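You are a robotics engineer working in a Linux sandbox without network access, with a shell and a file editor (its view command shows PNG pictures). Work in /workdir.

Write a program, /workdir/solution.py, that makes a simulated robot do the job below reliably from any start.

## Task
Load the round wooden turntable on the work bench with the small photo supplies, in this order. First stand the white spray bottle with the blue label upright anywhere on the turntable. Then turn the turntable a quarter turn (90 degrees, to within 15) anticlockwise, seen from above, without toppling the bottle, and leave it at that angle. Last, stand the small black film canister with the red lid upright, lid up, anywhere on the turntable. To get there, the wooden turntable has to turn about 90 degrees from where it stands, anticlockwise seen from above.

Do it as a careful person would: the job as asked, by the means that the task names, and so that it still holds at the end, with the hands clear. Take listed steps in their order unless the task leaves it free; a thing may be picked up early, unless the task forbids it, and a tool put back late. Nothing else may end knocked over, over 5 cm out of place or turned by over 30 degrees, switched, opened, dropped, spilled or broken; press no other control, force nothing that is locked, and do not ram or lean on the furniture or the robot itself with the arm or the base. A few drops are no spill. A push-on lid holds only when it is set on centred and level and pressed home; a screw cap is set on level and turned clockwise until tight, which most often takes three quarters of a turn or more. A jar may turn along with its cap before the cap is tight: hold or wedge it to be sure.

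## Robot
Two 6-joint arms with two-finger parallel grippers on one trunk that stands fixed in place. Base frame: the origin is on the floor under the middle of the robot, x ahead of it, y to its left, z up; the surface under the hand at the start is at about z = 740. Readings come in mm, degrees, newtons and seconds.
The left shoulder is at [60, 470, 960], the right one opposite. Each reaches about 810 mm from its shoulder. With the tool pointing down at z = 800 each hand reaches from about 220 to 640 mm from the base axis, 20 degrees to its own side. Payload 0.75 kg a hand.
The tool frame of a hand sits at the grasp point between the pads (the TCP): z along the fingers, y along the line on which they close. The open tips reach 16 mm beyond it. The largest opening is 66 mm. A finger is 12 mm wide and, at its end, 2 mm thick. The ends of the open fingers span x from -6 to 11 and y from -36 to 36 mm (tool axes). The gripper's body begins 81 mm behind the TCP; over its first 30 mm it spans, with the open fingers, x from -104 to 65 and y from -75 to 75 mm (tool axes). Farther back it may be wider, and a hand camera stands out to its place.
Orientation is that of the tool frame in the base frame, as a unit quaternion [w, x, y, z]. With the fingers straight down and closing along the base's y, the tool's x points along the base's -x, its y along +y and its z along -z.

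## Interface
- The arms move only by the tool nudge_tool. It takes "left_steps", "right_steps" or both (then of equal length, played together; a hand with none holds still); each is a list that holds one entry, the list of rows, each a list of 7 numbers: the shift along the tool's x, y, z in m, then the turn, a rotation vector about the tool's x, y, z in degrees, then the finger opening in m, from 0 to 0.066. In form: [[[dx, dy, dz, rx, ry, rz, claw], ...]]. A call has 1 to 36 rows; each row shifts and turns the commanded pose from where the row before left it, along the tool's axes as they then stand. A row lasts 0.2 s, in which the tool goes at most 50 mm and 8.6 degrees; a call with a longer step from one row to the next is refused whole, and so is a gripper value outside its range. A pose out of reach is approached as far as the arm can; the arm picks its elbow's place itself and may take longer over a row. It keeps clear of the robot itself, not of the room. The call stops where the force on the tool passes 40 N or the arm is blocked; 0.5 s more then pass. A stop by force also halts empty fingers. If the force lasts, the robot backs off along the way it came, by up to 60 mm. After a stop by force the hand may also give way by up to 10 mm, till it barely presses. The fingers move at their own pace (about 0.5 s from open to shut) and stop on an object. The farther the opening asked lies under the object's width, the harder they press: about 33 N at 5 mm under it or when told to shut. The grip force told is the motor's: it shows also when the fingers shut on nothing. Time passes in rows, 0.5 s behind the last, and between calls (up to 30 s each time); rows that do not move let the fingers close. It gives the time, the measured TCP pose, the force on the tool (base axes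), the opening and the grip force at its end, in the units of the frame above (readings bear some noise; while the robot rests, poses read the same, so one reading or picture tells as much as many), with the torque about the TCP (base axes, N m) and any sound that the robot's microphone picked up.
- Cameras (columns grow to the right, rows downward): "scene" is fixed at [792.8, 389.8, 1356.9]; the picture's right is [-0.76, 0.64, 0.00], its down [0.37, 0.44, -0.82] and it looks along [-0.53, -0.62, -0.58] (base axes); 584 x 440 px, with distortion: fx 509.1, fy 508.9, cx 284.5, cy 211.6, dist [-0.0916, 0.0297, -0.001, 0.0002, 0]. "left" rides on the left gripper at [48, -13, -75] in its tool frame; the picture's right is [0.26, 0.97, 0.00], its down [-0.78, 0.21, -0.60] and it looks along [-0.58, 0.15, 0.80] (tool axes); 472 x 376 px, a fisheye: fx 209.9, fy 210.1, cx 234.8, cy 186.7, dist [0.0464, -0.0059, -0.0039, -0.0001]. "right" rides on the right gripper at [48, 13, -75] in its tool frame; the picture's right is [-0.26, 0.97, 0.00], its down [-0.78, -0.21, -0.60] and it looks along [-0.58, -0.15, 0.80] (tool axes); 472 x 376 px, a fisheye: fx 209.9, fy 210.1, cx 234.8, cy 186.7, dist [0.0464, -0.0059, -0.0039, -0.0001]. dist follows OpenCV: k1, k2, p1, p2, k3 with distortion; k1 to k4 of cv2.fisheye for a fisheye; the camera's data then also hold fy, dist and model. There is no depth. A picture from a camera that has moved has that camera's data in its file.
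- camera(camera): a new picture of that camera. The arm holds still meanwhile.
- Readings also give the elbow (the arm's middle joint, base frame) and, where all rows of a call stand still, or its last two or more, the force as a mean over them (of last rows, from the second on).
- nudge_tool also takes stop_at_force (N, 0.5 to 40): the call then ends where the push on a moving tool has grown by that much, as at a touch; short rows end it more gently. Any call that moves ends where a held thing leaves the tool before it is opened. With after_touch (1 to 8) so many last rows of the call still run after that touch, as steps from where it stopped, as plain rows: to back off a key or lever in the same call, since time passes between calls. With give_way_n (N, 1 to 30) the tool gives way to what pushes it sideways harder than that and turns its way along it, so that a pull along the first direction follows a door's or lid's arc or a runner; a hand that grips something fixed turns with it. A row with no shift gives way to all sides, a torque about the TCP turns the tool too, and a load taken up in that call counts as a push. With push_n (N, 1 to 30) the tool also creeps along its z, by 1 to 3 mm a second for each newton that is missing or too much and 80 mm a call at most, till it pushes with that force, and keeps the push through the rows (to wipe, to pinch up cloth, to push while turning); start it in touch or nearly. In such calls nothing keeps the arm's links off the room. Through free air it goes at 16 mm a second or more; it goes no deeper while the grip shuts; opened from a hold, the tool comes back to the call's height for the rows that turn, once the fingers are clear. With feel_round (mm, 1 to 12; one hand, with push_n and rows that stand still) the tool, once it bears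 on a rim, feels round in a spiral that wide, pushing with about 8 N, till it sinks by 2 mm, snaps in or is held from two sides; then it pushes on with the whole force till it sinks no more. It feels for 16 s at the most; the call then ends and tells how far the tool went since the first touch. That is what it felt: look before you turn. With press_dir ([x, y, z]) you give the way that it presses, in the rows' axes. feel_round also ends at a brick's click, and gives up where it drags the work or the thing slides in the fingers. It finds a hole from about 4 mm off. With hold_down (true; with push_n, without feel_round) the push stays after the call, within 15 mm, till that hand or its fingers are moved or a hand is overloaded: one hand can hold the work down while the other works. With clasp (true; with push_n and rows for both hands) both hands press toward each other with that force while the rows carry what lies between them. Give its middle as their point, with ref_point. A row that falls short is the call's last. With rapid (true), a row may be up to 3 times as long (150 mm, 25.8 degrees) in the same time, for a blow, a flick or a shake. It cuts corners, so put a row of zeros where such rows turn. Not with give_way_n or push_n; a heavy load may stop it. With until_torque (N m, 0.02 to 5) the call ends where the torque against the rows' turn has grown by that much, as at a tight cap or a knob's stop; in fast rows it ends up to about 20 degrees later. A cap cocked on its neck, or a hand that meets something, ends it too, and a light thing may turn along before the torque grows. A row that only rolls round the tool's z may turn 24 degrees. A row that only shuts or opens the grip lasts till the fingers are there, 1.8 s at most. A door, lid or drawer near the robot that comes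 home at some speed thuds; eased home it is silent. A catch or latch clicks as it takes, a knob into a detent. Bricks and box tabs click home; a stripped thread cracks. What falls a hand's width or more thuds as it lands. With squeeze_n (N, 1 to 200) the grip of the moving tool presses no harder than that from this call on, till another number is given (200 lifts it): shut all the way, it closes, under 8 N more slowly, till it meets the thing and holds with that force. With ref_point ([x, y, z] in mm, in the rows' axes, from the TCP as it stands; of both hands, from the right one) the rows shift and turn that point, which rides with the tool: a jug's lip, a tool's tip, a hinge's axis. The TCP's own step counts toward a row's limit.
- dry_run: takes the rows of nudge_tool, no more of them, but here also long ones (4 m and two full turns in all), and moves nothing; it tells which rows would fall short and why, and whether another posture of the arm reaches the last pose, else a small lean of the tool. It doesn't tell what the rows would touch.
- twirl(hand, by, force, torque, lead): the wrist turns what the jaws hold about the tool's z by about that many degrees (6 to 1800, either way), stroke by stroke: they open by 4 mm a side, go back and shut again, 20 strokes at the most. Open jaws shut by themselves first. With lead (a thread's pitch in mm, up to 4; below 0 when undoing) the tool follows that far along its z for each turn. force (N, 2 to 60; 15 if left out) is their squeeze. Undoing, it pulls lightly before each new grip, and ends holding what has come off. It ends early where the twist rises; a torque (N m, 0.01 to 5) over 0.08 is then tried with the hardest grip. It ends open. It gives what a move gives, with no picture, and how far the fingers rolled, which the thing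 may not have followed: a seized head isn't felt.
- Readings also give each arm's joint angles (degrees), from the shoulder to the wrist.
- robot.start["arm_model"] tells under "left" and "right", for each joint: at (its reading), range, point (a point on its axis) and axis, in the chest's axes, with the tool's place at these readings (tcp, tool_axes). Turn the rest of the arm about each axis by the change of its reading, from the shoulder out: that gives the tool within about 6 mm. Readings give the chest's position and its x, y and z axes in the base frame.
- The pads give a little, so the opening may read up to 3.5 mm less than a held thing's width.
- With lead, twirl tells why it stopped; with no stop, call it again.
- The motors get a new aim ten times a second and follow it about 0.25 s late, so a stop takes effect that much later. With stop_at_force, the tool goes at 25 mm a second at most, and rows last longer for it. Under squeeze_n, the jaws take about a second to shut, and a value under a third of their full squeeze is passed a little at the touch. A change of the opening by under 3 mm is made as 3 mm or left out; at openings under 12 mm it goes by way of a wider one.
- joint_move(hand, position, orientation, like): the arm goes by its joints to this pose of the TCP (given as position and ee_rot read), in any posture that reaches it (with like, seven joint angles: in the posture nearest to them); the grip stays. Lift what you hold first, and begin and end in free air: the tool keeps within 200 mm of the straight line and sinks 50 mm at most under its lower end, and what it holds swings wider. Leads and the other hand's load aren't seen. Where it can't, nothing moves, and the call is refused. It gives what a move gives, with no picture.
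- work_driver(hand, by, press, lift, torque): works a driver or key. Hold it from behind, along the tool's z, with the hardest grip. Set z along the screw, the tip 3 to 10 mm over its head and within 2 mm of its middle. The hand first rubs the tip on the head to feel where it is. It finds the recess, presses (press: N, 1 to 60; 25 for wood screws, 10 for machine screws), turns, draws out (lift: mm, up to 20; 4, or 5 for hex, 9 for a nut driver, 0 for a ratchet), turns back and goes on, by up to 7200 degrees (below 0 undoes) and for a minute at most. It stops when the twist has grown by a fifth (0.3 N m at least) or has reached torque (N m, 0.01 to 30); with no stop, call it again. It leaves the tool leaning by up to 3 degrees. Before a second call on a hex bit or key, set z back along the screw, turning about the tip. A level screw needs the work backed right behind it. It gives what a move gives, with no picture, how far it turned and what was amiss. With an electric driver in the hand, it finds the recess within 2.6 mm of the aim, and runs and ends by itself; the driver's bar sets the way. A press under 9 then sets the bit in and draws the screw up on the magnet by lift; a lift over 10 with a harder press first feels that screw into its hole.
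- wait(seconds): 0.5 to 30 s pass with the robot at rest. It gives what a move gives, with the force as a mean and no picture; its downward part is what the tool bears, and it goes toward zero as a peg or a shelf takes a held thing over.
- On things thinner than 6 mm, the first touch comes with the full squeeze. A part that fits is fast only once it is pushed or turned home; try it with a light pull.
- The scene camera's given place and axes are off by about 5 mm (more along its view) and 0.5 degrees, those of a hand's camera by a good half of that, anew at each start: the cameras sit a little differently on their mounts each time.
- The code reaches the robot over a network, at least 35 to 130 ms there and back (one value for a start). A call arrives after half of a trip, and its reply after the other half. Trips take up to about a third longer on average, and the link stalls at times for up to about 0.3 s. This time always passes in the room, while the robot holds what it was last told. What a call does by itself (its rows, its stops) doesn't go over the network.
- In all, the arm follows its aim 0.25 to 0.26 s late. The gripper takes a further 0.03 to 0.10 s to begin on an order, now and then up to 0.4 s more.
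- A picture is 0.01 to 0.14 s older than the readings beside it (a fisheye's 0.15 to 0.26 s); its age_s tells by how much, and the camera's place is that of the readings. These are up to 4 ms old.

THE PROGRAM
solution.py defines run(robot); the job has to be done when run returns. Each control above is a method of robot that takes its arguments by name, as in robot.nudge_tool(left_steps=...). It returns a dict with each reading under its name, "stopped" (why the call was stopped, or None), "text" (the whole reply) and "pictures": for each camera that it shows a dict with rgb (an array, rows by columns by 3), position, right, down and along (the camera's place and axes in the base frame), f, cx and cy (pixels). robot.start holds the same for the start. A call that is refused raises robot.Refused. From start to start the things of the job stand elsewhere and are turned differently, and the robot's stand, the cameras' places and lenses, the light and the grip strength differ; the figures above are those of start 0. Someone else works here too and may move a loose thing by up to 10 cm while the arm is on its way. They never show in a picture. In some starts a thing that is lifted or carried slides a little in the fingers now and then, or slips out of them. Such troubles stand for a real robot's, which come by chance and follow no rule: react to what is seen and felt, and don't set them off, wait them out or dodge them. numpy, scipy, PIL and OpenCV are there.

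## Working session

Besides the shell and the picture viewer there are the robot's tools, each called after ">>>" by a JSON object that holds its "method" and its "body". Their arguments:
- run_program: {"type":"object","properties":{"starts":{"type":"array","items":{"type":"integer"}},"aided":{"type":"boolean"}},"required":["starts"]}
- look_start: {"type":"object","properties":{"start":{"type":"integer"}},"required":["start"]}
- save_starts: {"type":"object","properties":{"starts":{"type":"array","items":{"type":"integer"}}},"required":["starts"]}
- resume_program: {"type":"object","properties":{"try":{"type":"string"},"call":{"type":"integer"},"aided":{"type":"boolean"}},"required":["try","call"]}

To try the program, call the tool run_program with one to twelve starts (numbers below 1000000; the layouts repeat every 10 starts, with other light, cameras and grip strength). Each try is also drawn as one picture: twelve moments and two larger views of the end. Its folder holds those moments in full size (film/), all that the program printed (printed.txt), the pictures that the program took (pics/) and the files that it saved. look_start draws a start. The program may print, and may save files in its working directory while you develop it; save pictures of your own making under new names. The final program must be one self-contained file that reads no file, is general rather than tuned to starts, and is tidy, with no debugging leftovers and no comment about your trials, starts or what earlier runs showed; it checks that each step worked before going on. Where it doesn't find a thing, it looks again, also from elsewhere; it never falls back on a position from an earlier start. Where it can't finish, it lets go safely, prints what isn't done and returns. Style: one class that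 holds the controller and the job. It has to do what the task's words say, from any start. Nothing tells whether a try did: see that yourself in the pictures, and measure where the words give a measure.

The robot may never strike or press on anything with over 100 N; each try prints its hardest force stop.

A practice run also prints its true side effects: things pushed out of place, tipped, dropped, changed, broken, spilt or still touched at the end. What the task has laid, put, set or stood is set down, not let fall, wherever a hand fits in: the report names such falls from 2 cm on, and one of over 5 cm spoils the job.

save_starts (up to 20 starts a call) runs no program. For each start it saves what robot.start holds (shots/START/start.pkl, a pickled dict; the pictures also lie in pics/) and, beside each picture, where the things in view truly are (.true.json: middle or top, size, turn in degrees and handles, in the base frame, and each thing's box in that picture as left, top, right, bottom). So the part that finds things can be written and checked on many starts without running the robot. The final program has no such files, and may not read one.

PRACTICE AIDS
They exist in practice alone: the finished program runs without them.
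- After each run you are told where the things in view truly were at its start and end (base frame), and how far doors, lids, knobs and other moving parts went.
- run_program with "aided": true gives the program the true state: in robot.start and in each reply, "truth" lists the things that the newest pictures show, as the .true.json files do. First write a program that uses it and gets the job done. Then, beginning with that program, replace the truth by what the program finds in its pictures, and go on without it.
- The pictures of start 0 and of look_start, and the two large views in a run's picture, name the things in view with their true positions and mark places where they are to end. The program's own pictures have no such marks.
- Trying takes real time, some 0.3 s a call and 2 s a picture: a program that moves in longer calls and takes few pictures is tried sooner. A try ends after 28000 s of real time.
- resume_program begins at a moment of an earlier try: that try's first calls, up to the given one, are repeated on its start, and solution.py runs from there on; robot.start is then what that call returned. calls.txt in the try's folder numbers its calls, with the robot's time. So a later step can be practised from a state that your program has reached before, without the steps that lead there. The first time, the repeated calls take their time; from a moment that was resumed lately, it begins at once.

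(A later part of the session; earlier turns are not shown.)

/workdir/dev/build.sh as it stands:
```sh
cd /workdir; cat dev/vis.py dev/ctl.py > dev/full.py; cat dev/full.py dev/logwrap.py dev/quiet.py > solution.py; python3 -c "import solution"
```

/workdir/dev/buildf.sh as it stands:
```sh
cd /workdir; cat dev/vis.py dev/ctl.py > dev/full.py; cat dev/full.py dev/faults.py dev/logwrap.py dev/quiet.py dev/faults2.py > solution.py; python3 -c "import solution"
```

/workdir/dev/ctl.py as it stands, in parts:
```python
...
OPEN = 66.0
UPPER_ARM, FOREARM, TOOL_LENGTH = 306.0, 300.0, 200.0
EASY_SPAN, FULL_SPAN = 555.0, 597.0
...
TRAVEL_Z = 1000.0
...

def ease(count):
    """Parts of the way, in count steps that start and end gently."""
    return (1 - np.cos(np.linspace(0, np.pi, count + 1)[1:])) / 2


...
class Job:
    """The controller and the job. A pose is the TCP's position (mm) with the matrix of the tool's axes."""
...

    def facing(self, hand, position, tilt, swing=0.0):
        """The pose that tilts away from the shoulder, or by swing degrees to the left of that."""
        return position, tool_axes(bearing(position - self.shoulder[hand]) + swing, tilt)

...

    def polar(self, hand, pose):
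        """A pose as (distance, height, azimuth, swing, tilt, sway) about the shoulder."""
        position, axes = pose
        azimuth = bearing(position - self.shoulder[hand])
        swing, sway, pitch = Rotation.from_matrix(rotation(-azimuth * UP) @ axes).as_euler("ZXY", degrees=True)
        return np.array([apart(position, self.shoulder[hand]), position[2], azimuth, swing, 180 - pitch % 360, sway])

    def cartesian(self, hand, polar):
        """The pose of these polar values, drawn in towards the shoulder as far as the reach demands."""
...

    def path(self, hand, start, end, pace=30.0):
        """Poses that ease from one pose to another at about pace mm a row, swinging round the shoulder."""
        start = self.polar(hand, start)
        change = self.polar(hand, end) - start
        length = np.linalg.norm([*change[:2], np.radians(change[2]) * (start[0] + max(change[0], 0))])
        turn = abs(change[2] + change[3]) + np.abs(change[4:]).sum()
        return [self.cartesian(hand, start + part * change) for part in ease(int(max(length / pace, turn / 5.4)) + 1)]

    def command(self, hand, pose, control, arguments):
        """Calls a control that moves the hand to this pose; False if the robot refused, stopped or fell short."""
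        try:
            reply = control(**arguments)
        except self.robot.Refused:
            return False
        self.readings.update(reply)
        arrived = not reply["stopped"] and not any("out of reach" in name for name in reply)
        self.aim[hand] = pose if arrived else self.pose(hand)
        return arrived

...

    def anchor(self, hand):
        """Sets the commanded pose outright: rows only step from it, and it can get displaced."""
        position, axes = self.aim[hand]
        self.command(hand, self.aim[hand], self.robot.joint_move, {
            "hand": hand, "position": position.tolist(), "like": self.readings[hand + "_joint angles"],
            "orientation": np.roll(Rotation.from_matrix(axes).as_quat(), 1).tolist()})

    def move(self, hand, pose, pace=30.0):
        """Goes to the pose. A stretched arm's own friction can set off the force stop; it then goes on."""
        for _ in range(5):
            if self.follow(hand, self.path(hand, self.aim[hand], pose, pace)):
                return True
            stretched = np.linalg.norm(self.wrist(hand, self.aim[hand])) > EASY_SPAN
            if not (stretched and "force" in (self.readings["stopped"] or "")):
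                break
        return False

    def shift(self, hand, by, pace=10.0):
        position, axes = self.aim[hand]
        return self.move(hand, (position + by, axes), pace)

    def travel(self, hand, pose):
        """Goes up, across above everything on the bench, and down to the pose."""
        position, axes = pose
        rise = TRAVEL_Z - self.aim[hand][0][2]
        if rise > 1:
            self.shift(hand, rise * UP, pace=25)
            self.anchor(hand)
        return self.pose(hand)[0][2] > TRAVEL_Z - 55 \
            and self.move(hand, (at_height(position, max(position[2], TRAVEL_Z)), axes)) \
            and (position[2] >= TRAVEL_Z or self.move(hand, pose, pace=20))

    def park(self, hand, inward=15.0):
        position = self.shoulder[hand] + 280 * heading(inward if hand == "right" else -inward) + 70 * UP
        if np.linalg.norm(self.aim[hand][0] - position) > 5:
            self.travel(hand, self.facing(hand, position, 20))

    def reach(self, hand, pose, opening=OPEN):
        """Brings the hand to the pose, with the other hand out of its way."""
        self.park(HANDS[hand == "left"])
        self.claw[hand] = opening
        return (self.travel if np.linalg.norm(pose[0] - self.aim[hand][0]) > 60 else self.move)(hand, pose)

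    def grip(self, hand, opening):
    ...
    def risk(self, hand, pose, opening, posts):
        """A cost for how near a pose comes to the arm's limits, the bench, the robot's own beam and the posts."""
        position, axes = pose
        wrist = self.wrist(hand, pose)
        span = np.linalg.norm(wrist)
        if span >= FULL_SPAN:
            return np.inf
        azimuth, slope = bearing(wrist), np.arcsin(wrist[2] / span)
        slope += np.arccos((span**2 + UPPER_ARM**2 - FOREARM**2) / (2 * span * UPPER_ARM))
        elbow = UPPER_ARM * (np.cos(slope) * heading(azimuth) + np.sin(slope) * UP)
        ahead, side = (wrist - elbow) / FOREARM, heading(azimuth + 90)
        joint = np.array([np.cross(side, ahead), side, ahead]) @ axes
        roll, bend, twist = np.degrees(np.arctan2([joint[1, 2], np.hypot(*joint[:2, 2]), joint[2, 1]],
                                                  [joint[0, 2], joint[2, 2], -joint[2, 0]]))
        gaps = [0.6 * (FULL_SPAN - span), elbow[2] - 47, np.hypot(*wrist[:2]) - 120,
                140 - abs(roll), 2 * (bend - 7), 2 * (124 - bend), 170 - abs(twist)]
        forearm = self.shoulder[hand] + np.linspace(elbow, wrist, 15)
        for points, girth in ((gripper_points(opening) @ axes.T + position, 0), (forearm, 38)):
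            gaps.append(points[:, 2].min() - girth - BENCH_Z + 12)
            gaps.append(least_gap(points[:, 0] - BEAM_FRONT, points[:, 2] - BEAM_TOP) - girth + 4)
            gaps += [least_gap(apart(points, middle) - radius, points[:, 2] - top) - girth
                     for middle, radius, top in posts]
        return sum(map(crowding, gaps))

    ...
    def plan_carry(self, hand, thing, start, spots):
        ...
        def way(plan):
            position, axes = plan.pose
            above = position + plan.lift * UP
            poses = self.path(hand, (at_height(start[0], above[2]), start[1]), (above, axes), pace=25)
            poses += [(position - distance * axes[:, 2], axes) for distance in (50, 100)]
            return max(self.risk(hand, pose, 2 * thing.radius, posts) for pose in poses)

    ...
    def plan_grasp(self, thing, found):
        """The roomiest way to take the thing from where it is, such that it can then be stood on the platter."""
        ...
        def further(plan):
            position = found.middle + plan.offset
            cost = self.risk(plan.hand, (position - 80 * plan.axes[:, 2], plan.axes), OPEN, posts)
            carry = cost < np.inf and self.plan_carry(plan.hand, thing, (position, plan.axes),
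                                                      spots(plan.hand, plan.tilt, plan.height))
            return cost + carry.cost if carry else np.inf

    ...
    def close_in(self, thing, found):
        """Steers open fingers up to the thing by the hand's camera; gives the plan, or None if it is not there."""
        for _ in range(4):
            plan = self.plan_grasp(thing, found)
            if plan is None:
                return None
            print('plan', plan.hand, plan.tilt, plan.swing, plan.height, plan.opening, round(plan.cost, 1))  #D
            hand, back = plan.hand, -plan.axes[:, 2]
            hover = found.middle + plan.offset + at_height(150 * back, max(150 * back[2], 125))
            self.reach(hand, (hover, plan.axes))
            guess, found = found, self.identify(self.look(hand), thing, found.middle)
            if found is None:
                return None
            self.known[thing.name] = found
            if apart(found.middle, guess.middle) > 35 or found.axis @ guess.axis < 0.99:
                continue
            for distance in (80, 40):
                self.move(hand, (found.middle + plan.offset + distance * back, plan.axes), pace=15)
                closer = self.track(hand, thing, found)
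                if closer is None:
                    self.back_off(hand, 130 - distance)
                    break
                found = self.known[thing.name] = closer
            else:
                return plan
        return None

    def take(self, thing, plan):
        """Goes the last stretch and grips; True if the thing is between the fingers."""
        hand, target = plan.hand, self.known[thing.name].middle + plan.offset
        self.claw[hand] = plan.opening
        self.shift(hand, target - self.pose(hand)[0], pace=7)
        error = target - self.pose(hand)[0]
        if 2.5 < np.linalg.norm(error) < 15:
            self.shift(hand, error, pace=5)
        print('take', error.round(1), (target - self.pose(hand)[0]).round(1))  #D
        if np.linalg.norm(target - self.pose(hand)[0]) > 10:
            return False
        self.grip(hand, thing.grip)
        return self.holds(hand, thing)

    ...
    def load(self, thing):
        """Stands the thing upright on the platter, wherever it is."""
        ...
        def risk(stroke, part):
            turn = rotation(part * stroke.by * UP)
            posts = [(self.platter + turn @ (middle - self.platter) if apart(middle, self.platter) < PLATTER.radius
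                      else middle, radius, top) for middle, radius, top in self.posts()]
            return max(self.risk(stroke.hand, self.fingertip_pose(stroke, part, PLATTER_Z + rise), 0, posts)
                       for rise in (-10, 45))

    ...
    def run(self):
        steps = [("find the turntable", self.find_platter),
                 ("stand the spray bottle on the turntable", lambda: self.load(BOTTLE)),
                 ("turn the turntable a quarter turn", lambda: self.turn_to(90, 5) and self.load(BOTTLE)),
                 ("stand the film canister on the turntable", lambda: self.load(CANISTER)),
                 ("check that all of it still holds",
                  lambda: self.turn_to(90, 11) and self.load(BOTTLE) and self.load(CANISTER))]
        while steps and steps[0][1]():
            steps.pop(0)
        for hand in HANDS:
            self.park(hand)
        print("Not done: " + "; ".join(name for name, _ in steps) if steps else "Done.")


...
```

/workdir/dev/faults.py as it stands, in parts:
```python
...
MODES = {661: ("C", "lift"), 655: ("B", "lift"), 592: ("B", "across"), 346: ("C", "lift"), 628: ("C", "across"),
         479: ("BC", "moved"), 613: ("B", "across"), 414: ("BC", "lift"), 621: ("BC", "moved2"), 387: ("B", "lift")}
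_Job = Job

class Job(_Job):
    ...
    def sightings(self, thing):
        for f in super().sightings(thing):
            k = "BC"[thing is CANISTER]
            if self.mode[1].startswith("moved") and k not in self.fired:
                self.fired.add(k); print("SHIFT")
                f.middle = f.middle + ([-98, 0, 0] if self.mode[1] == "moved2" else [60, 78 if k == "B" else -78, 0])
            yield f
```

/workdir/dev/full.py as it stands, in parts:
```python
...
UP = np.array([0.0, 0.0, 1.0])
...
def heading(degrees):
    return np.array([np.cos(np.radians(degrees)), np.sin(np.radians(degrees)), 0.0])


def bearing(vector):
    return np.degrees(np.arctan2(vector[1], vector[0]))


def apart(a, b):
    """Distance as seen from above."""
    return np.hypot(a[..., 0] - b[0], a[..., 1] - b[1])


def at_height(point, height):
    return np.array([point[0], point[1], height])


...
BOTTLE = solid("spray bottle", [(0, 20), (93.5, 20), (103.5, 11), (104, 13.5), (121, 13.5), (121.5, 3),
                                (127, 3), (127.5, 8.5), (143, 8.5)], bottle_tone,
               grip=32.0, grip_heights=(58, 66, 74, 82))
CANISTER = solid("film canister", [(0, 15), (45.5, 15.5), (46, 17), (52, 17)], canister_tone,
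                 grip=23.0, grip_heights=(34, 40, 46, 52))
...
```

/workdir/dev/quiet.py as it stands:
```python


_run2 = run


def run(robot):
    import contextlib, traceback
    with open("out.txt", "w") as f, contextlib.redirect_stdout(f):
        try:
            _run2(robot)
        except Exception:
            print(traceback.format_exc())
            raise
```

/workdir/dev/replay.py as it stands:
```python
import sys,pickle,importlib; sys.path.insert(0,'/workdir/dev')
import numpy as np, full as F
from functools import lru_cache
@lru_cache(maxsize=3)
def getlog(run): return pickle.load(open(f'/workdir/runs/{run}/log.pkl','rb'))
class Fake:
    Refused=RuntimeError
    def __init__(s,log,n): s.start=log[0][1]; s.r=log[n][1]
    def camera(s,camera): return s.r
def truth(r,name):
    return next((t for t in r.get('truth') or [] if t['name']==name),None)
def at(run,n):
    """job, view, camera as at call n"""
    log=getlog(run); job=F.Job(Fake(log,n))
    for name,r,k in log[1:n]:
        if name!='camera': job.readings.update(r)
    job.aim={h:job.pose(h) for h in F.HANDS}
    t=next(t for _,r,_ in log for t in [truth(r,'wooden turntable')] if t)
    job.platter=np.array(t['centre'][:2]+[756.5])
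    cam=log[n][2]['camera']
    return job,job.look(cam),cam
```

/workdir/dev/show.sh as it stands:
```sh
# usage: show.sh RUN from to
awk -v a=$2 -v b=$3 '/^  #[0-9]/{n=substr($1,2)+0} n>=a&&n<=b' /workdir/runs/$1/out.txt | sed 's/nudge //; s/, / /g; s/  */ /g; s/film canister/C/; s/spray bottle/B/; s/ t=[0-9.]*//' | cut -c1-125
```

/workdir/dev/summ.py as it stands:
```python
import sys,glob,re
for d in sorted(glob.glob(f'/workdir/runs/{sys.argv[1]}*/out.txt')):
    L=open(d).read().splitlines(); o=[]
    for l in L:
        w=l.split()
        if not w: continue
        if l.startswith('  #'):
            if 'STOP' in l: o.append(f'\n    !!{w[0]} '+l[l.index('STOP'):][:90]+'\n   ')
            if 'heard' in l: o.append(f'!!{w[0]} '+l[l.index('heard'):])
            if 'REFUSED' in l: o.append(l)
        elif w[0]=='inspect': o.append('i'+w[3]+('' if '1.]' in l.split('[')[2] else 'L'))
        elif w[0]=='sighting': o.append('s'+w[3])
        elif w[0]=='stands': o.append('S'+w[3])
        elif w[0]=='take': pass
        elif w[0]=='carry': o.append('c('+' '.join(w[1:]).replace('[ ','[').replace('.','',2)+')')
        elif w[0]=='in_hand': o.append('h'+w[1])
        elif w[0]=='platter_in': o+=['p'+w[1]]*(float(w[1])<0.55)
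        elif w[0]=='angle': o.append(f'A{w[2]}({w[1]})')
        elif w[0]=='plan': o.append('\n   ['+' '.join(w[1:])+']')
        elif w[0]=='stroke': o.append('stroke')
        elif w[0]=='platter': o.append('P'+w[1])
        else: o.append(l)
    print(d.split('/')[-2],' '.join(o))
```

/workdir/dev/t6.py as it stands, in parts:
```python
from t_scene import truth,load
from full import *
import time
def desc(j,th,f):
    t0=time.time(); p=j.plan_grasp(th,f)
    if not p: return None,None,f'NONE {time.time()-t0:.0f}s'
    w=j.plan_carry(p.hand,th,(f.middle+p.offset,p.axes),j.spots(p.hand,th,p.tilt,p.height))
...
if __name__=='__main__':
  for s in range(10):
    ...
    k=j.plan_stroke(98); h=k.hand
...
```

```bash
cd /workdir && export OMP_NUM_THREADS=1 OPENBLAS_NUM_THREADS=1; sh dev/build.sh; python3 dev/summ.py 016 | tr -s ' ' | sed 's/ h0\.[0-9]*\/[0-9]*//g; s/c([^)]*)/c/g; s/A[-0-9.]*([0-9.]*)//g' | cut -c1-200
```

```text
016_start130 MODE ('C', 'lift') s0.62 
 [right 40 0 66 66.0 2.2] i0.74 i0.76 i0.69 c i0.83  stroke  S i0.8 s0.86 
 [right -25 0 34 66.0 7.8] i0.81 i0.93 i0.94 c DROP i0.22 i0.85L s0.81 s0.24 s0.28 s0.27 s0.8 s0.23 s0.24 s0.24 s0.79 s0.23 s0.35 s0.35 s0.8 s0.22 s0.26 s0.23 s0.85 s0.35 s0.48 s0.48 s0.83 s0.29 s0.33
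016_start131 MODE ('B', 'lift') s0.53 
 [right 40 0 66 66.0 2.2] i0.64 i0.52L i0.66 i0.57 c DROP i0.64 i0.49L s0.7 s0.61 
 [right 40 0 66 66.0 2.2] i0.62 i0.52L i0.63 i0.59 c i0.55 i0.4L p0.49  stroke  stroke  S i0.74 s0.71 
 [right 20 40 34 66.0 4.3] i0.76 i0.85 i0.87 c i0.61 i0.39L  S i0.29 i0.52L i0.75 S i0.59 i0.47L Done.
016_start132 MODE ('B', 'across') # REFUSED nudge_tool row 1 steps farther than a row can; nothing moved s0.73 
 [left 30 0 82 66.0 2.6] i0.83 i0.82 i0.72 c DROP i0.3 i0.68L s0.69 
 [left 70 20 58 56.0 14.2] i0.21 i0.67L 
 [left 75 0 58 66.0 9.0] i0.53 i0.7L 
 [left 70 20 58 66.0 7.9] i0.21 i0.67L 
 [left 80 0 58 66.0 13.2] i0.51 i0.67L s0.51 
 [left 75 0 58 56.0 20.7] i0.44 i0.67L 
 [left 75 0 58 66.0 9.6] i0.55 i0.71L i0.64L i0.58L i0.5 i0.68L s0.68 
 [left 70 20 58 56.0 14.2] i0.2 i0.67L 
 [left 80 0 58 66.0 9.8] i0.52 i0.66L i0.62L i0.6L i0.54 i0.73L s0.74 
 [left 75 0 58 66.0 9.6] i0.53 i0.78L 
 [left 75 0 58 66.0 7.9] i0.55 i0.76L i0.74L i0.72L c i0.68 i0.56L  stroke  S i0.62 i0.41L s0.84 
 [right 45 -20 34 66.0 6.9] i0.9 i0.9 i0.88 c i0.81  S i0.63 i0.44L S i0.75 Done.
016_start133 MODE ('C', 'lift') s0.72 
 [left 40 -40 66 66.0 5.8] i0.58 i0.5L i0.74 i0.75 c i0.79  stroke  S i0.5 i0.43L i0.54 i0.34L i0.85 s0.68 
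 [right 65 30 52 66.0 19.9] i0.82 i0.88 i0.87 c DROP i0.03 i0.22L s0.27 s0.26 s0.43 s0.42 s0.24 s0.23 s0.37 s0.35 s0.27 s0.25 s0.23 s0.23 s0.27 s0.23 s0.36 s0.36 s0.25 s0.25 s0.41 s0.41 s0.28 s0.27 s0
016_start134 MODE ('C', 'across') s0.8 
 [left 40 20 66 66.0 2.6] i0.85 i0.66 i0.68 c i0.78  stroke  stroke  S i0.77 s0.72 
 [right 30 0 34 66.0 0.0] i0.91 i0.92 i0.87 c DROP i0.18 i0.88L s0.67 
 [right 50 0 34 66.0 4.6] i0.13 i0.88L i0.83L i0.83L c i0.85  S i0.77 S i0.74 Done.
016_start135 MODE ('BC', 'moved') s0.64 SHIFT 
 [left 45 20 58 66.0 3.0] i0.75 
 [left 45 -30 58 66.0 3.2] 
 !!#9 STOP short row 6 (row 6: the arm can't take that pose from this posture; short by 3.0 mm a
 i0.67 i0.55L 
 !!#11 STOP short row 2 (row 2: the arm can't take that pose from this posture; short by 8.0 mm a
 i0.72 
 !!#13 STOP short row 1 (row 1: the arm can't take that pose from this posture; short by 3.0 mm a
 i0.73 c 
 !!#23 STOP short row 7 (row 7: joint 4, 6 at its end (1 is at the shoulder); short by 13.0 mm an
 i0.77 
 !!#41 STOP short row 2 (row 2: the arm can't take that pose from this posture; short by 22.0 mm 
 s0.6 
 [left 45 0 58 66.0 2.2] 
 !!#44 STOP short row 1 (row 1: the arm can't take that pose from this posture; short by 11.0 mm 
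 i0.79 
 [left 30 -20 82 66.0 3.6] 
 !!#47 STOP short row 1 (row 1: the arm can't take that pose from this posture; short by 13.0 mm 
 i0.79 
 !!#50 STOP short row 2 (row 2: the arm can't take that pose from this posture; short by 10.0 mm 
 i0.77 i0.72 c i0.77  stroke  S i0.72 s0.74 SHIFT 
 [right 30 -10 34 66.0 0.6] i0.83 
 [right 25 0 34 66.0 2.2] i0.9 i0.91 i0.92 c i0.77  S i0.72 S i0.71 Done.
016_start136 MODE ('B', 'across') s0.56 
 [right 40 0 66 66.0 2.3] i0.66 i0.52L i0.74 i0.7 c DROP i0.23 i0.64L s0.57 s0.46 s0.42 s0.42 s0.57 s0.48 s0.51 s0.5 s0.56 s0.47 s0.75 s0.56 s0.57 s0.47 s0.52 s0.51 s0.56 s0.48 s0.4 s0.4 s0.57 s0.47 s
016_start137 MODE ('BC', 'lift') s0.75 
 [left 35 -30 74 66.0 3.6] i0.81 i0.8 i0.74 c DROP !!#23 heard=click, thud, thud i0.3 i0.43L s0.43 s0.41 s0.45 s0.41 s0.44 s0.41 s0.43 s0.43 s0.44 s0.42 s0.46 s0.45 s0.43 s0.41 s0.37 s0.36 s0.44 s0.41
016_start138 MODE ('BC', 'moved2') s0.77 SHIFT 
 [left 40 -30 66 66.0 3.1] i0.77 
 [left 40 20 66 66.0 2.5] i0.9 i0.66 i0.67 c i0.81  stroke  S i0.77 s0.83 SHIFT 
 [right 30 -20 34 66.0 1.0] i0.9 
 [right 30 0 34 66.0 0.0] i0.9 i0.89 i0.9 c i0.78  S i0.77 S i0.78 Done.
016_start139 MODE ('B', 'lift') s0.73 
 [right 45 -10 58 66.0 2.6] i0.79 i0.67 i0.73 c DROP i0.26 i0.46L s0.49 s0.48 s0.57 
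 [left 35 -30 74 66.0 6.0] i0.27 i0.35L s0.55 
 [left 35 -30 74 66.0 5.9] i0.24 i0.35L s0.48 s0.48 s0.52 
 [left 65 0 58 66.0 4.3] i0.44 i0.76L 
 [left 80 0 58 66.0 18.2] i0.43 i0.79L i0.82L i0.77L c i0.56 S i0.79  stroke  stroke  S i0.8 s0.75 
 [right 55 30 34 50.0 9.1] i0.89 i0.88 i0.9 c i0.87  S i0.82 S i0.67 i0.52L Done.
```

```bash
cd /workdir && sh dev/show.sh 016_start132 0 5; python3 -c "
import pickle; l=pickle.load(open('runs/016_start132/log.pkl','rb'))[0][1]; print({k:v for k,v in l.items() if 'position' in k or 'rot' in k or 'joint' in k}); print(l['arm_model']['left']['range'])"; sh dev/show.sh 016_start135 1 24 | grep -v ' cam \|platter_in\|inspect\|in_hand' | cut -c1-95;  sh dev/show.sh 016_start135 38 52 | grep -v ' cam \|platter_in\|inspect\|in_hand' | cut -c1-95
```

```text
MODE ('B' 'across')
 #1 cam scene B[592 420 801]/0 T-0.0 C[580 -155 765]/0
platter_in 0.68 [579. 148. 758.] [ 0. -0.1]
 # REFUSED nudge_tool row 1 steps farther than a row can; nothing moved
 #2 joint r n=0 [353.3 -4.3 984.7] F[2 4 6] op 65.9/0 j[0 105 58]
 #3 r n=17 [331.9 -397.7 1022.4] F[11 5 4] op 65.9/0 j[0 63 0]
 #4 l n=1 [393.9 370.4 995.6] F[-7 2 -8] op 65.9/0 j[0 78 17]
 #5 joint l n=0 [393.4 370.3 996.3] F[-8 1 -2] op 65.9/0 j[0 79 17]
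{'left_position': [395.1, 370.4, 994.2], 'left_ee_rot': [-0.004, 0.0, 1.0, 0.002], 'left_joint angles': [16.6, -0.1, 0.0, 102.9, -0.1, 77.8, 16.6], 'right_position': [353.7, -3.7, 988.9], 'right_ee_rot': [-0.004, -0.001, 1.0, -0.006], 'right_joint angles': [57.8, 48.1, 0.0, 27.9, 0.1, 104.8, 57.6], 'chest position': [0.1, -0.1, 960.0]}
[[-175.0, 175.0], [-104.0, 70.0], [0.0, 0.0], [2.0, 178.0], [-175.0, 175.0], [-105.0, 126.0], [-175.0, 175.0]]
 #2 r n=15 [330.5 -399.3 1028.2] F[11 4 4] op 65.9/0 j[1 63 -1]
 #3 l n=12 [439.8 171.4 1007.3] F[2 0 6] op 65.9/0 j[-1 53 0]
sighting B 0.64 [471. 338. 812.] [ 0. -0. 1.]
SHIFT
plan left 45 20 58 66.0 3.0
 #6 l n=14 [430.2 388.1 995.8] F[14 -7 -1] op 65.9/0 j[-47 37 71]
 #7 l n=4 [427.4 390.0 932.2] F[2 -1 7] op 65.9/0 j[-70 29 98]
plan left 45 -30 58 66.0 3.2
 #9 l n=12 [423.3 398.8 917.9] F[14 -4 -2] op 65.9/0 j[-41 3 43] STOP short row 6 (row 6: the a
 #11 l n=8 [424.8 397.6 919.8] F[8 -2 -1] op 65.9/0 j[-33 2 33] STOP short row 2 (row 2: the ar
 #13 l n=8 [424.3 397.5 919.5] F[2 -2 2] op 65.9/0 j[-31 2 31] STOP short row 1 (row 1: the arm
 #15 l n=22 [479.1 337.1 793.1] F[-10 6 8] op 65.9/0 j[18 -22 -11]
 #16 l n=1 [481.7 336.0 792.8] F[-11 6 7] op 65.9/0 j[18 -22 -11]
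take [ 2.3 -1.4 -1. ] [-0.3 -0.3 -0.7]
 #17 l n=1 [482.0 334.5 792.6] F[-10 3 7] op 39.1/32 j[18 -22 -10]
carry [ 6. -29.] -29 173.0 15.8
 #19 l n=22 [481.8 336.4 988.3] F[0 1 -12] op 39.1/32 j[162 -23 -157]
 #21 l n=2 [482.2 336.1 1008.0] F[0 0 -12] op 39.1/32 j[164 -27 -159]
 #23 l n=24 [491.7 306.7 1021.5] F[-13 7 -3] op 39.1/32 j[176 -26 -176] STOP short row 7 (row 7
 #24 l n=36 [497.7 300.4 869.2] F[4 2 3] op 39.1/33 j[26 -5 -23]
 #38 l n=2 [495.7 303.8 798.3] F[12 -3 -13] op 65.9/0 j[8 -16 -7]
 #39 l n=9 [411.9 334.8 894.4] F[12 -7 -6] op 65.9/0 j[30 -5 -29]
 #41 l n=5 [406.8 336.2 902.5] F[4 -2 -2] op 65.9/0 j[65 -2 -64] STOP short row 2 (row 2: the a
 #42 joint l n=0 [406.6 336.0 902.6] F[0 2 1] op 65.9/0 j[67 -2 -66]
sighting B 0.6 [489. 379. 760.] [ 0.1 1. -0. ]
plan left 45 0 58 66.0 2.2
 #44 l n=4 [405.8 336.7 900.9] F[1 -1 -1] op 65.9/0 j[71 -2 -70] STOP short row 1 (row 1: the a
 #45 joint l n=0 [405.5 336.9 900.5] F[1 0 0] op 65.9/0 j[72 -2 -72]
plan left 30 -20 82 66.0 3.6
 #47 l n=4 [404.6 337.3 899.2] F[0 0 0] op 65.9/0 j[77 -2 -76] STOP short row 1 (row 1: the arm
 #48 joint l n=0 [404.5 337.3 899.2] F[0 0 1] op 65.9/0 j[77 -2 -76]
 #50 l n=7 [403.4 338.2 894.2] F[-12 2 1] op 65.9/0 j[77 -1 -78] STOP short row 2 (row 2: the a
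 #52 l n=7 [485.4 302.0 854.5] F[-15 2 2] op 65.9/0 j[34 24 -54]
```

```bash
cd /workdir/dev && export OMP_NUM_THREADS=1 OPENBLAS_NUM_THREADS=1; python3 - <<'E'
s=open('ctl.py').read()
def rep(a,b):
    global s
    assert s.count(a)==1,(s.count(a),a)
    s=s.replace(a,b)
a=s.index('    def path('); b=s.index('    def command(')
s=s[:a]+'''    def path(self, hand, start, end, pace=30.0):
        """Poses that ease from one pose to another at about pace mm a row, swinging round the shoulder."""
        first = self.polar(hand, start)
        change = self.polar(hand, end) - first
        excess = start[0] - self.cartesian(hand, first)[0]
        length = np.linalg.norm([*change[:2], np.radians(change[2]) * (first[0] + max(change[0], 0))])
        turn = abs(change[2] + change[3]) + np.abs(change[4:]).sum()
        parts = ease(int(max((length + np.linalg.norm(excess)) / pace, turn / 5.4)) + 1)
        poses = [self.cartesian(hand, first + part * change) for part in parts]
        return [(position + (1 - part) * excess, axes) for part, (position, axes) in zip(parts, poses)]

'''+s[b:]
rep('''    def polar(self, hand, pose):''','''    def posture(self, hand, pose):
        """The elbow's place, counted from the shoulder, and the wrist's roll, bend and twist for a pose in reach."""
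        wrist = self.wrist(hand, pose)
        span, azimuth = np.linalg.norm(wrist), bearing(wrist)
        slope = np.arcsin(wrist[2] / span) + np.arccos((span**2 + UPPER_ARM**2 - FOREARM**2) / (2 * span * UPPER_ARM))
        elbow = UPPER_ARM * (np.cos(slope) * heading(azimuth) + np.sin(slope) * UP)
        ahead, side = (wrist - elbow) / FOREARM, heading(azimuth + 90)
        joint = np.array([np.cross(side, ahead), side, ahead]) @ pose[1]
        return elbow, np.degrees(np.arctan2([joint[1, 2], np.hypot(*joint[:2, 2]), joint[2, 1]],
                                            [joint[0, 2], joint[2, 2], -joint[2, 0]]))

    def polar(self, hand, pose):''')
a=s.index('        azimuth, slope = bearing(wrist), np.arcsin'); b=s.index('        gaps = [0.6')
s=s[:a]+'        elbow, (roll, bend, twist) = self.posture(hand, pose)\n'+s[b:]
a=s.index('    def anchor('); b=s.index('    def move(')
s=s[:a]+'''    def anchor(self, hand, pose):
        """Sets the commanded pose and the wrist's posture outright: rows only step on from wherever these are."""
        pose = self.cartesian(hand, self.polar(hand, pose))
        self.command(hand, pose, self.robot.joint_move, {
            "hand": hand, "position": pose[0].tolist(),
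            "orientation": np.roll(Rotation.from_matrix(pose[1]).as_quat(), 1).tolist(),
            "like": np.r_[self.readings[hand + "_joint angles"][:4], self.posture(hand, pose)[1]].tolist()})

'''+s[b:]
a=s.index('    def travel('); b=s.index('    def park(')
s=s[:a]+'''    def wrist_locks(self, hand, pose):
        """Whether the wrist would come straight, where it locks, or roll too far on the direct way to the pose."""
        roll, bend, _ = np.transpose([self.posture(hand, step)[1] for step in self.path(hand, self.aim[hand], pose)])
        return bend.min() < 8 or np.abs(roll).max() > 150

    def travel(self, hand, pose):
        """Goes up, across above everything on the bench, and down to the pose."""
        start, end = ((at_height(position, max(position[2], TRAVEL_Z)), axes)
                      for position, axes in (self.aim[hand], pose))
        if self.aim[hand][0][2] < TRAVEL_Z - 1:
            self.move(hand, start, pace=25)
            self.anchor(hand, start)
        stops = [self.facing(hand, start[0], 20), end] if self.wrist_locks(hand, end) else [end]
        return self.pose(hand)[0][2] > TRAVEL_Z - 55 and all(self.move(hand, stop) for stop in stops) \\
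            and (pose[0][2] >= TRAVEL_Z or self.move(hand, pose, pace=20))

'''+s[b:]
rep('''        return (self.travel if np.linalg.norm(pose[0] - self.aim[hand][0]) > 60 else self.move)(hand, pose)
''','''        direct = self.is_near(hand, pose, 60) and not self.wrist_locks(hand, pose)
        return self.move(hand, pose) if direct else self.travel(hand, pose)
''')
rep('''    def facing(self,''','''    def is_near(self, hand, pose, distance):
        """Whether the hand is within this distance of the pose, and turned much like it."""
        position, axes = self.pose(hand)
        turn = np.degrees(Rotation.from_matrix(axes.T @ pose[1]).magnitude())
        return np.linalg.norm(position - pose[0]) < distance and turn < 12

    def facing(self,''')
rep('''        self.claw[hand] = plan.opening
        self.shift(hand, target''','''        if not self.is_near(hand, (target, plan.axes), 80):
            return False
        self.claw[hand] = plan.opening
        self.shift(hand, target''')
rep("        if np.linalg.norm(target - self.pose(hand)[0]) > 10:\n","        if not self.is_near(hand, (target, plan.axes), 10):\n")
rep("for distance in (50, 100)]","for distance in (50, 100, 130)]")
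rep('''            cost = self.risk(plan.hand, (position - 80 * plan.axes[:, 2], plan.axes), OPEN, posts)
''','''            cost = max(self.risk(plan.hand, (position + offset, plan.axes), OPEN, posts)
                       for offset in (stand_off(plan.axes), -80 * plan.axes[:, 2]))
''')
rep('''            hover = found.middle + plan.offset + at_height(150 * back, max(150 * back[2], 125))
            self.reach(hand, (hover, plan.axes))
''','''            self.reach(hand, (found.middle + plan.offset + stand_off(plan.axes), plan.axes))
''')
rep('''def ease(count):''','''def stand_off(axes):
    """From the grip to where a tool with these axes first looks at the thing: farther back, and higher than it."""
    back = -150 * axes[:, 2]
    return at_height(back, max(back[2], 125))


def ease(count):''')
open('ctl.py','w').write(s)
E
sh build.sh; cd /workdir/dev
python3 - <<'E'
from replay import *
log=getlog('016_start135'); j=F.Job(Fake(log,0))
for n in (6,7,52):
    j.readings.update(log[n][1]); print(j.posture('left',j.pose('left'))[1].round(), j.readings['left_joint angles'][4:])
import glob
sp=[]
for f in glob.glob('/workdir/shots/*/start.pkl'):
    j=F.Job(F.Record(start=pickle.load(open(f,'rb')))); sp+=[np.linalg.norm(j.wrist(h,j.pose(h))) for h in F.HANDS]
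print(np.sort(sp)[-5:])
E
python3 t6.py
```

```text
[ 47.  37. -71.] [-47.2, 37.3, 70.8]
[ 70.  29. -98.] [-69.7, 29.2, 97.9]
[-34.  24.  54.] [33.6, 24.1, -54.4]
[591.54066176 591.56034658 595.03415973 597.12425573 604.06400949]
0 r t45 s10 h58 o66 c2.5 ->[-15 -26] s30 l24 c0.8 1s | 0 r 98 138 10 0 8.1 | r t-25 s0 h34 o66 c7.6 ->[ -25 -102] s-90 l24 c3.9 23s
1 r t45 s-10 h58 o66 c2.4 ->[-11 -28] s-30 l24 c0.8 1s | 0 r 98 138 10 0 8.2 | r t30 s30 h34 o66 c2.7 ->[-79 -52] s30 l24 c0.8 2s
2 l t30 s0 h82 o66 c2.6 ->[  8 -29] s-0 l24 c0.0 1s | 15 l 98 125 20 0 6.3 | r t45 s20 h34 o66 c4.9 ->[ -31 -103] s-0 l24 c2.8 4s
3 l t40 s-40 h66 o66 c5.8 ->[-1  0] s-0 l24 c2.3 3s | 30 l 98 125 30 0 7.6 | r t65 s20 h52 o66 c18.1 ->[-40 -95] s30 l24 c1.6 2s
4 l t40 s20 h66 o66 c2.5 ->[  3 -30] s-0 l24 c0.0 1s | 15 l 98 125 20 0 6.4 | r t30 s0 h34 o66 c0.0 ->[-63 -71] s-0 l24 c0.0 1s
5 l t45 s-30 h58 o66 c3.2 ->[  6 -29] s-30 l24 c0.8 1s | 15 l 98 125 20 0 6.3 | r t25 s0 h34 o66 c0.4 ->[-60 -74] s-0 l24 c0.1 1s
6 r t45 s10 h58 o66 c2.4 ->[-15 -26] s30 l24 c0.8 1s | 0 r 98 138 10 0 8.2 | r t30 s-30 h34 o66 c2.3 ->[-85 -42] s-30 l24 c0.8 1s
7 l t35 s-30 h74 o66 c3.6 ->[  6 -29] s-0 l24 c0.0 1s | 15 l 98 125 20 0 6.3 | r t30 s50 h34 o66 c2.7 ->[-60 -74] s-0 l24 c0.0 1s
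8 l t40 s-20 h66 o66 c2.5 ->[  3 -30] s-0 l24 c0.0 1s | 15 l 98 125 20 0 6.4 | r t30 s0 h34 o66 c0.0 ->[-63 -71] s-0 l24 c0.0 0s
9 r t55 s-20 h58 o66 c3.5 ->[ -1 -30] s-30 l24 c0.8 2s | 30 l 98 125 30 0 7.6 | r t55 s20 h52 o50 c10.8 ->[-70 -65] s30 l24 c0.8 1s
```

```bash
cd /workdir && grep -n "take\|plan\| cam left\|inspect" runs/016_start132/out.txt | sed -n 14,52p | sed 's/spray bottle//; s/ C\[.*//; s/  */ /g; s/^[0-9]*://' | grep -v " 1\.\] \[" | cut -c1-90
```

```text
inspect 0.68 [611.4 349. 758.8] [-0.2 -1. 0. ] [ 4. -0.2]
plan left 70 20 58 56.0 14.2
 #34 cam left B[605, 346, 780]/68 T0.0
inspect 0.67 [603.7 348.8 763.7] [-0.2 -1. 0. ] [7.3 1.3]
plan left 75 0 58 66.0 9.0
 #39 cam left B[605, 346, 780]/68 T0.0
inspect 0.7 [604.8 342.1 767.3] [-0.3 -1. 0. ] [ 5.1 -1.3]
plan left 70 20 58 66.0 7.9
 #41 cam left B[605, 346, 780]/68 T0.0
inspect 0.67 [608.4 340.4 762. ] [-0.2 -1. 0. ] [4. 0.6]
plan left 80 0 58 66.0 13.2
 #46 cam left B[605, 346, 780]/68 T0.0
inspect 0.67 [608. 340. 768.8] [-0.3 -1. -0. ] [ 4.3 -2.2]
plan left 75 0 58 56.0 20.7
 #48 cam left B[605, 346, 780]/68 T0.0
inspect 0.67 [601.4 341. 765.6] [-0.2 -1. 0. ] [5.4 0.2]
plan left 75 0 58 66.0 9.6
 #50 cam left B[605, 346, 780]/68 T0.0
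inspect 0.71 [605.4 340.6 766.4] [-0.3 -1. -0. ] [ 4.1 -1.5]
 #52 cam left B[605, 346, 780]/68 T0.0
inspect 0.64 [600.3 327.9 766.9] [-0.3 -1. -0. ] [ 4.7 -0.8]
 #54 cam left B[605, 346, 780]/68 T0.0
inspect 0.58 [602.1 326.5 762.4] [-0.3 -1. -0. ] [ 4.8 -3.1]
take [4.4 2.2 3.3] [ 0.5 -0.4 2. ]
 #61 cam left B[608, 346, 780]/68 T-0.1
inspect 0.68 [604.8 332.7 765.1] [-0.3 -1. 0. ] [ 1.3 -0.7]
plan left 70 20 58 56.0 14.2
 #68 cam left B[608, 346, 780]/68 T-0.1
inspect 0.67 [605.3 349.1 764.2] [-0.1 -1. -0. ] [7.3 1.5]
plan left 80 0 58 66.0 9.8
```

```bash
cd /workdir/dev && export OMP_NUM_THREADS=1 OPENBLAS_NUM_THREADS=1; python3 - <<'E'
s=open('ctl.py').read()
def rep(a,b):
    global s
    assert s.count(a)==1,(s.count(a),a)
    s=s.replace(a,b)
rep("[joint[1, 2], np.hypot(*joint[:2, 2]), joint[2, 1]]","[-joint[1, 2], np.hypot(*joint[:2, 2]), -joint[2, 1]]")
rep("span, azimuth = np.linalg.norm(wrist), bearing(wrist)","span, azimuth = min(np.linalg.norm(wrist), FULL_SPAN), bearing(wrist)")
rep("roll, bend and twist for a pose in reach.","roll, bend and twist for this pose.")
open('ctl.py','w').write(s)
E
sh build.sh; cd /workdir/dev; cat > t13.py <<'E'
# coverage of plans for lying things
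from t6 import *
import sys
for s in range(10):
    T=truth(s); o=[]
    for th,nm in((BOTTLE,'lens cleaner spray'),(CANISTER,'film canister')):
        j=Job(Record(start=load(s))); j.platter=np.append(T['wooden turntable']['centre'][:2],756.5)
        if th is CANISTER: j.known[BOTTLE.name]=Record(middle=at_height(j.platter+25*heading(bearing(j.platter)),844.5),axis=UP)
        m=np.append(T[nm]['centre'][:2],740+th.radius); d=apart(m,j.platter)
        m+=max(0,175+th.height/2-d)*heading(bearing(m-j.platter))
        sh=min(j.shoulder.values(),key=lambda p:apart(m,p)); o.append(f'| d{apart(m,sh):.0f}')
        for a in range(0,360,45):
            p=j.plan_grasp(th,Record(middle=m,axis=heading(bearing(m-sh)+a))); o.append(f'{p.cost:.0f}' if p else 'X')
    print(s,*o,flush=True)
E
time timeout 570 python3 t13.py
```

```text
0 | d709 X X X 56 X 55 X X | d202 3 6 12 X X X 14 3
1 | d744 X X X X X X X X | d292 13 11 15 30 X 3 4 14
2 | d534 X 12 5 6 16 7 5 12 | d608 X X 21 18 26 18 19 X
3 | d329 5 3 3 3 14 5 3 3 | d707 X X X X X 38 X X
real	9m30.010s
user	9m22.320s
sys	0m0.079s
```

```bash
cd /workdir/dev && python3 - <<'E'
s=open('faults.py').read()
s=s.replace('_Job = Job','MODES = {k: ("BC", "moved2" if k in (661, 655, 592, 613) else "moved") for k in MODES}\n_Job = Job')
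s=s.replace('[60, 78 if k == "B" else -78, 0]','[60, 78, 0] if k == "B" else [-40, -88, 0]')
open('faults.py','w').write(s)
E
sh buildf.sh; cp ctl.py ctl_v5.py; cp vis.py vis_v5.py
```

```text
(no output)
```

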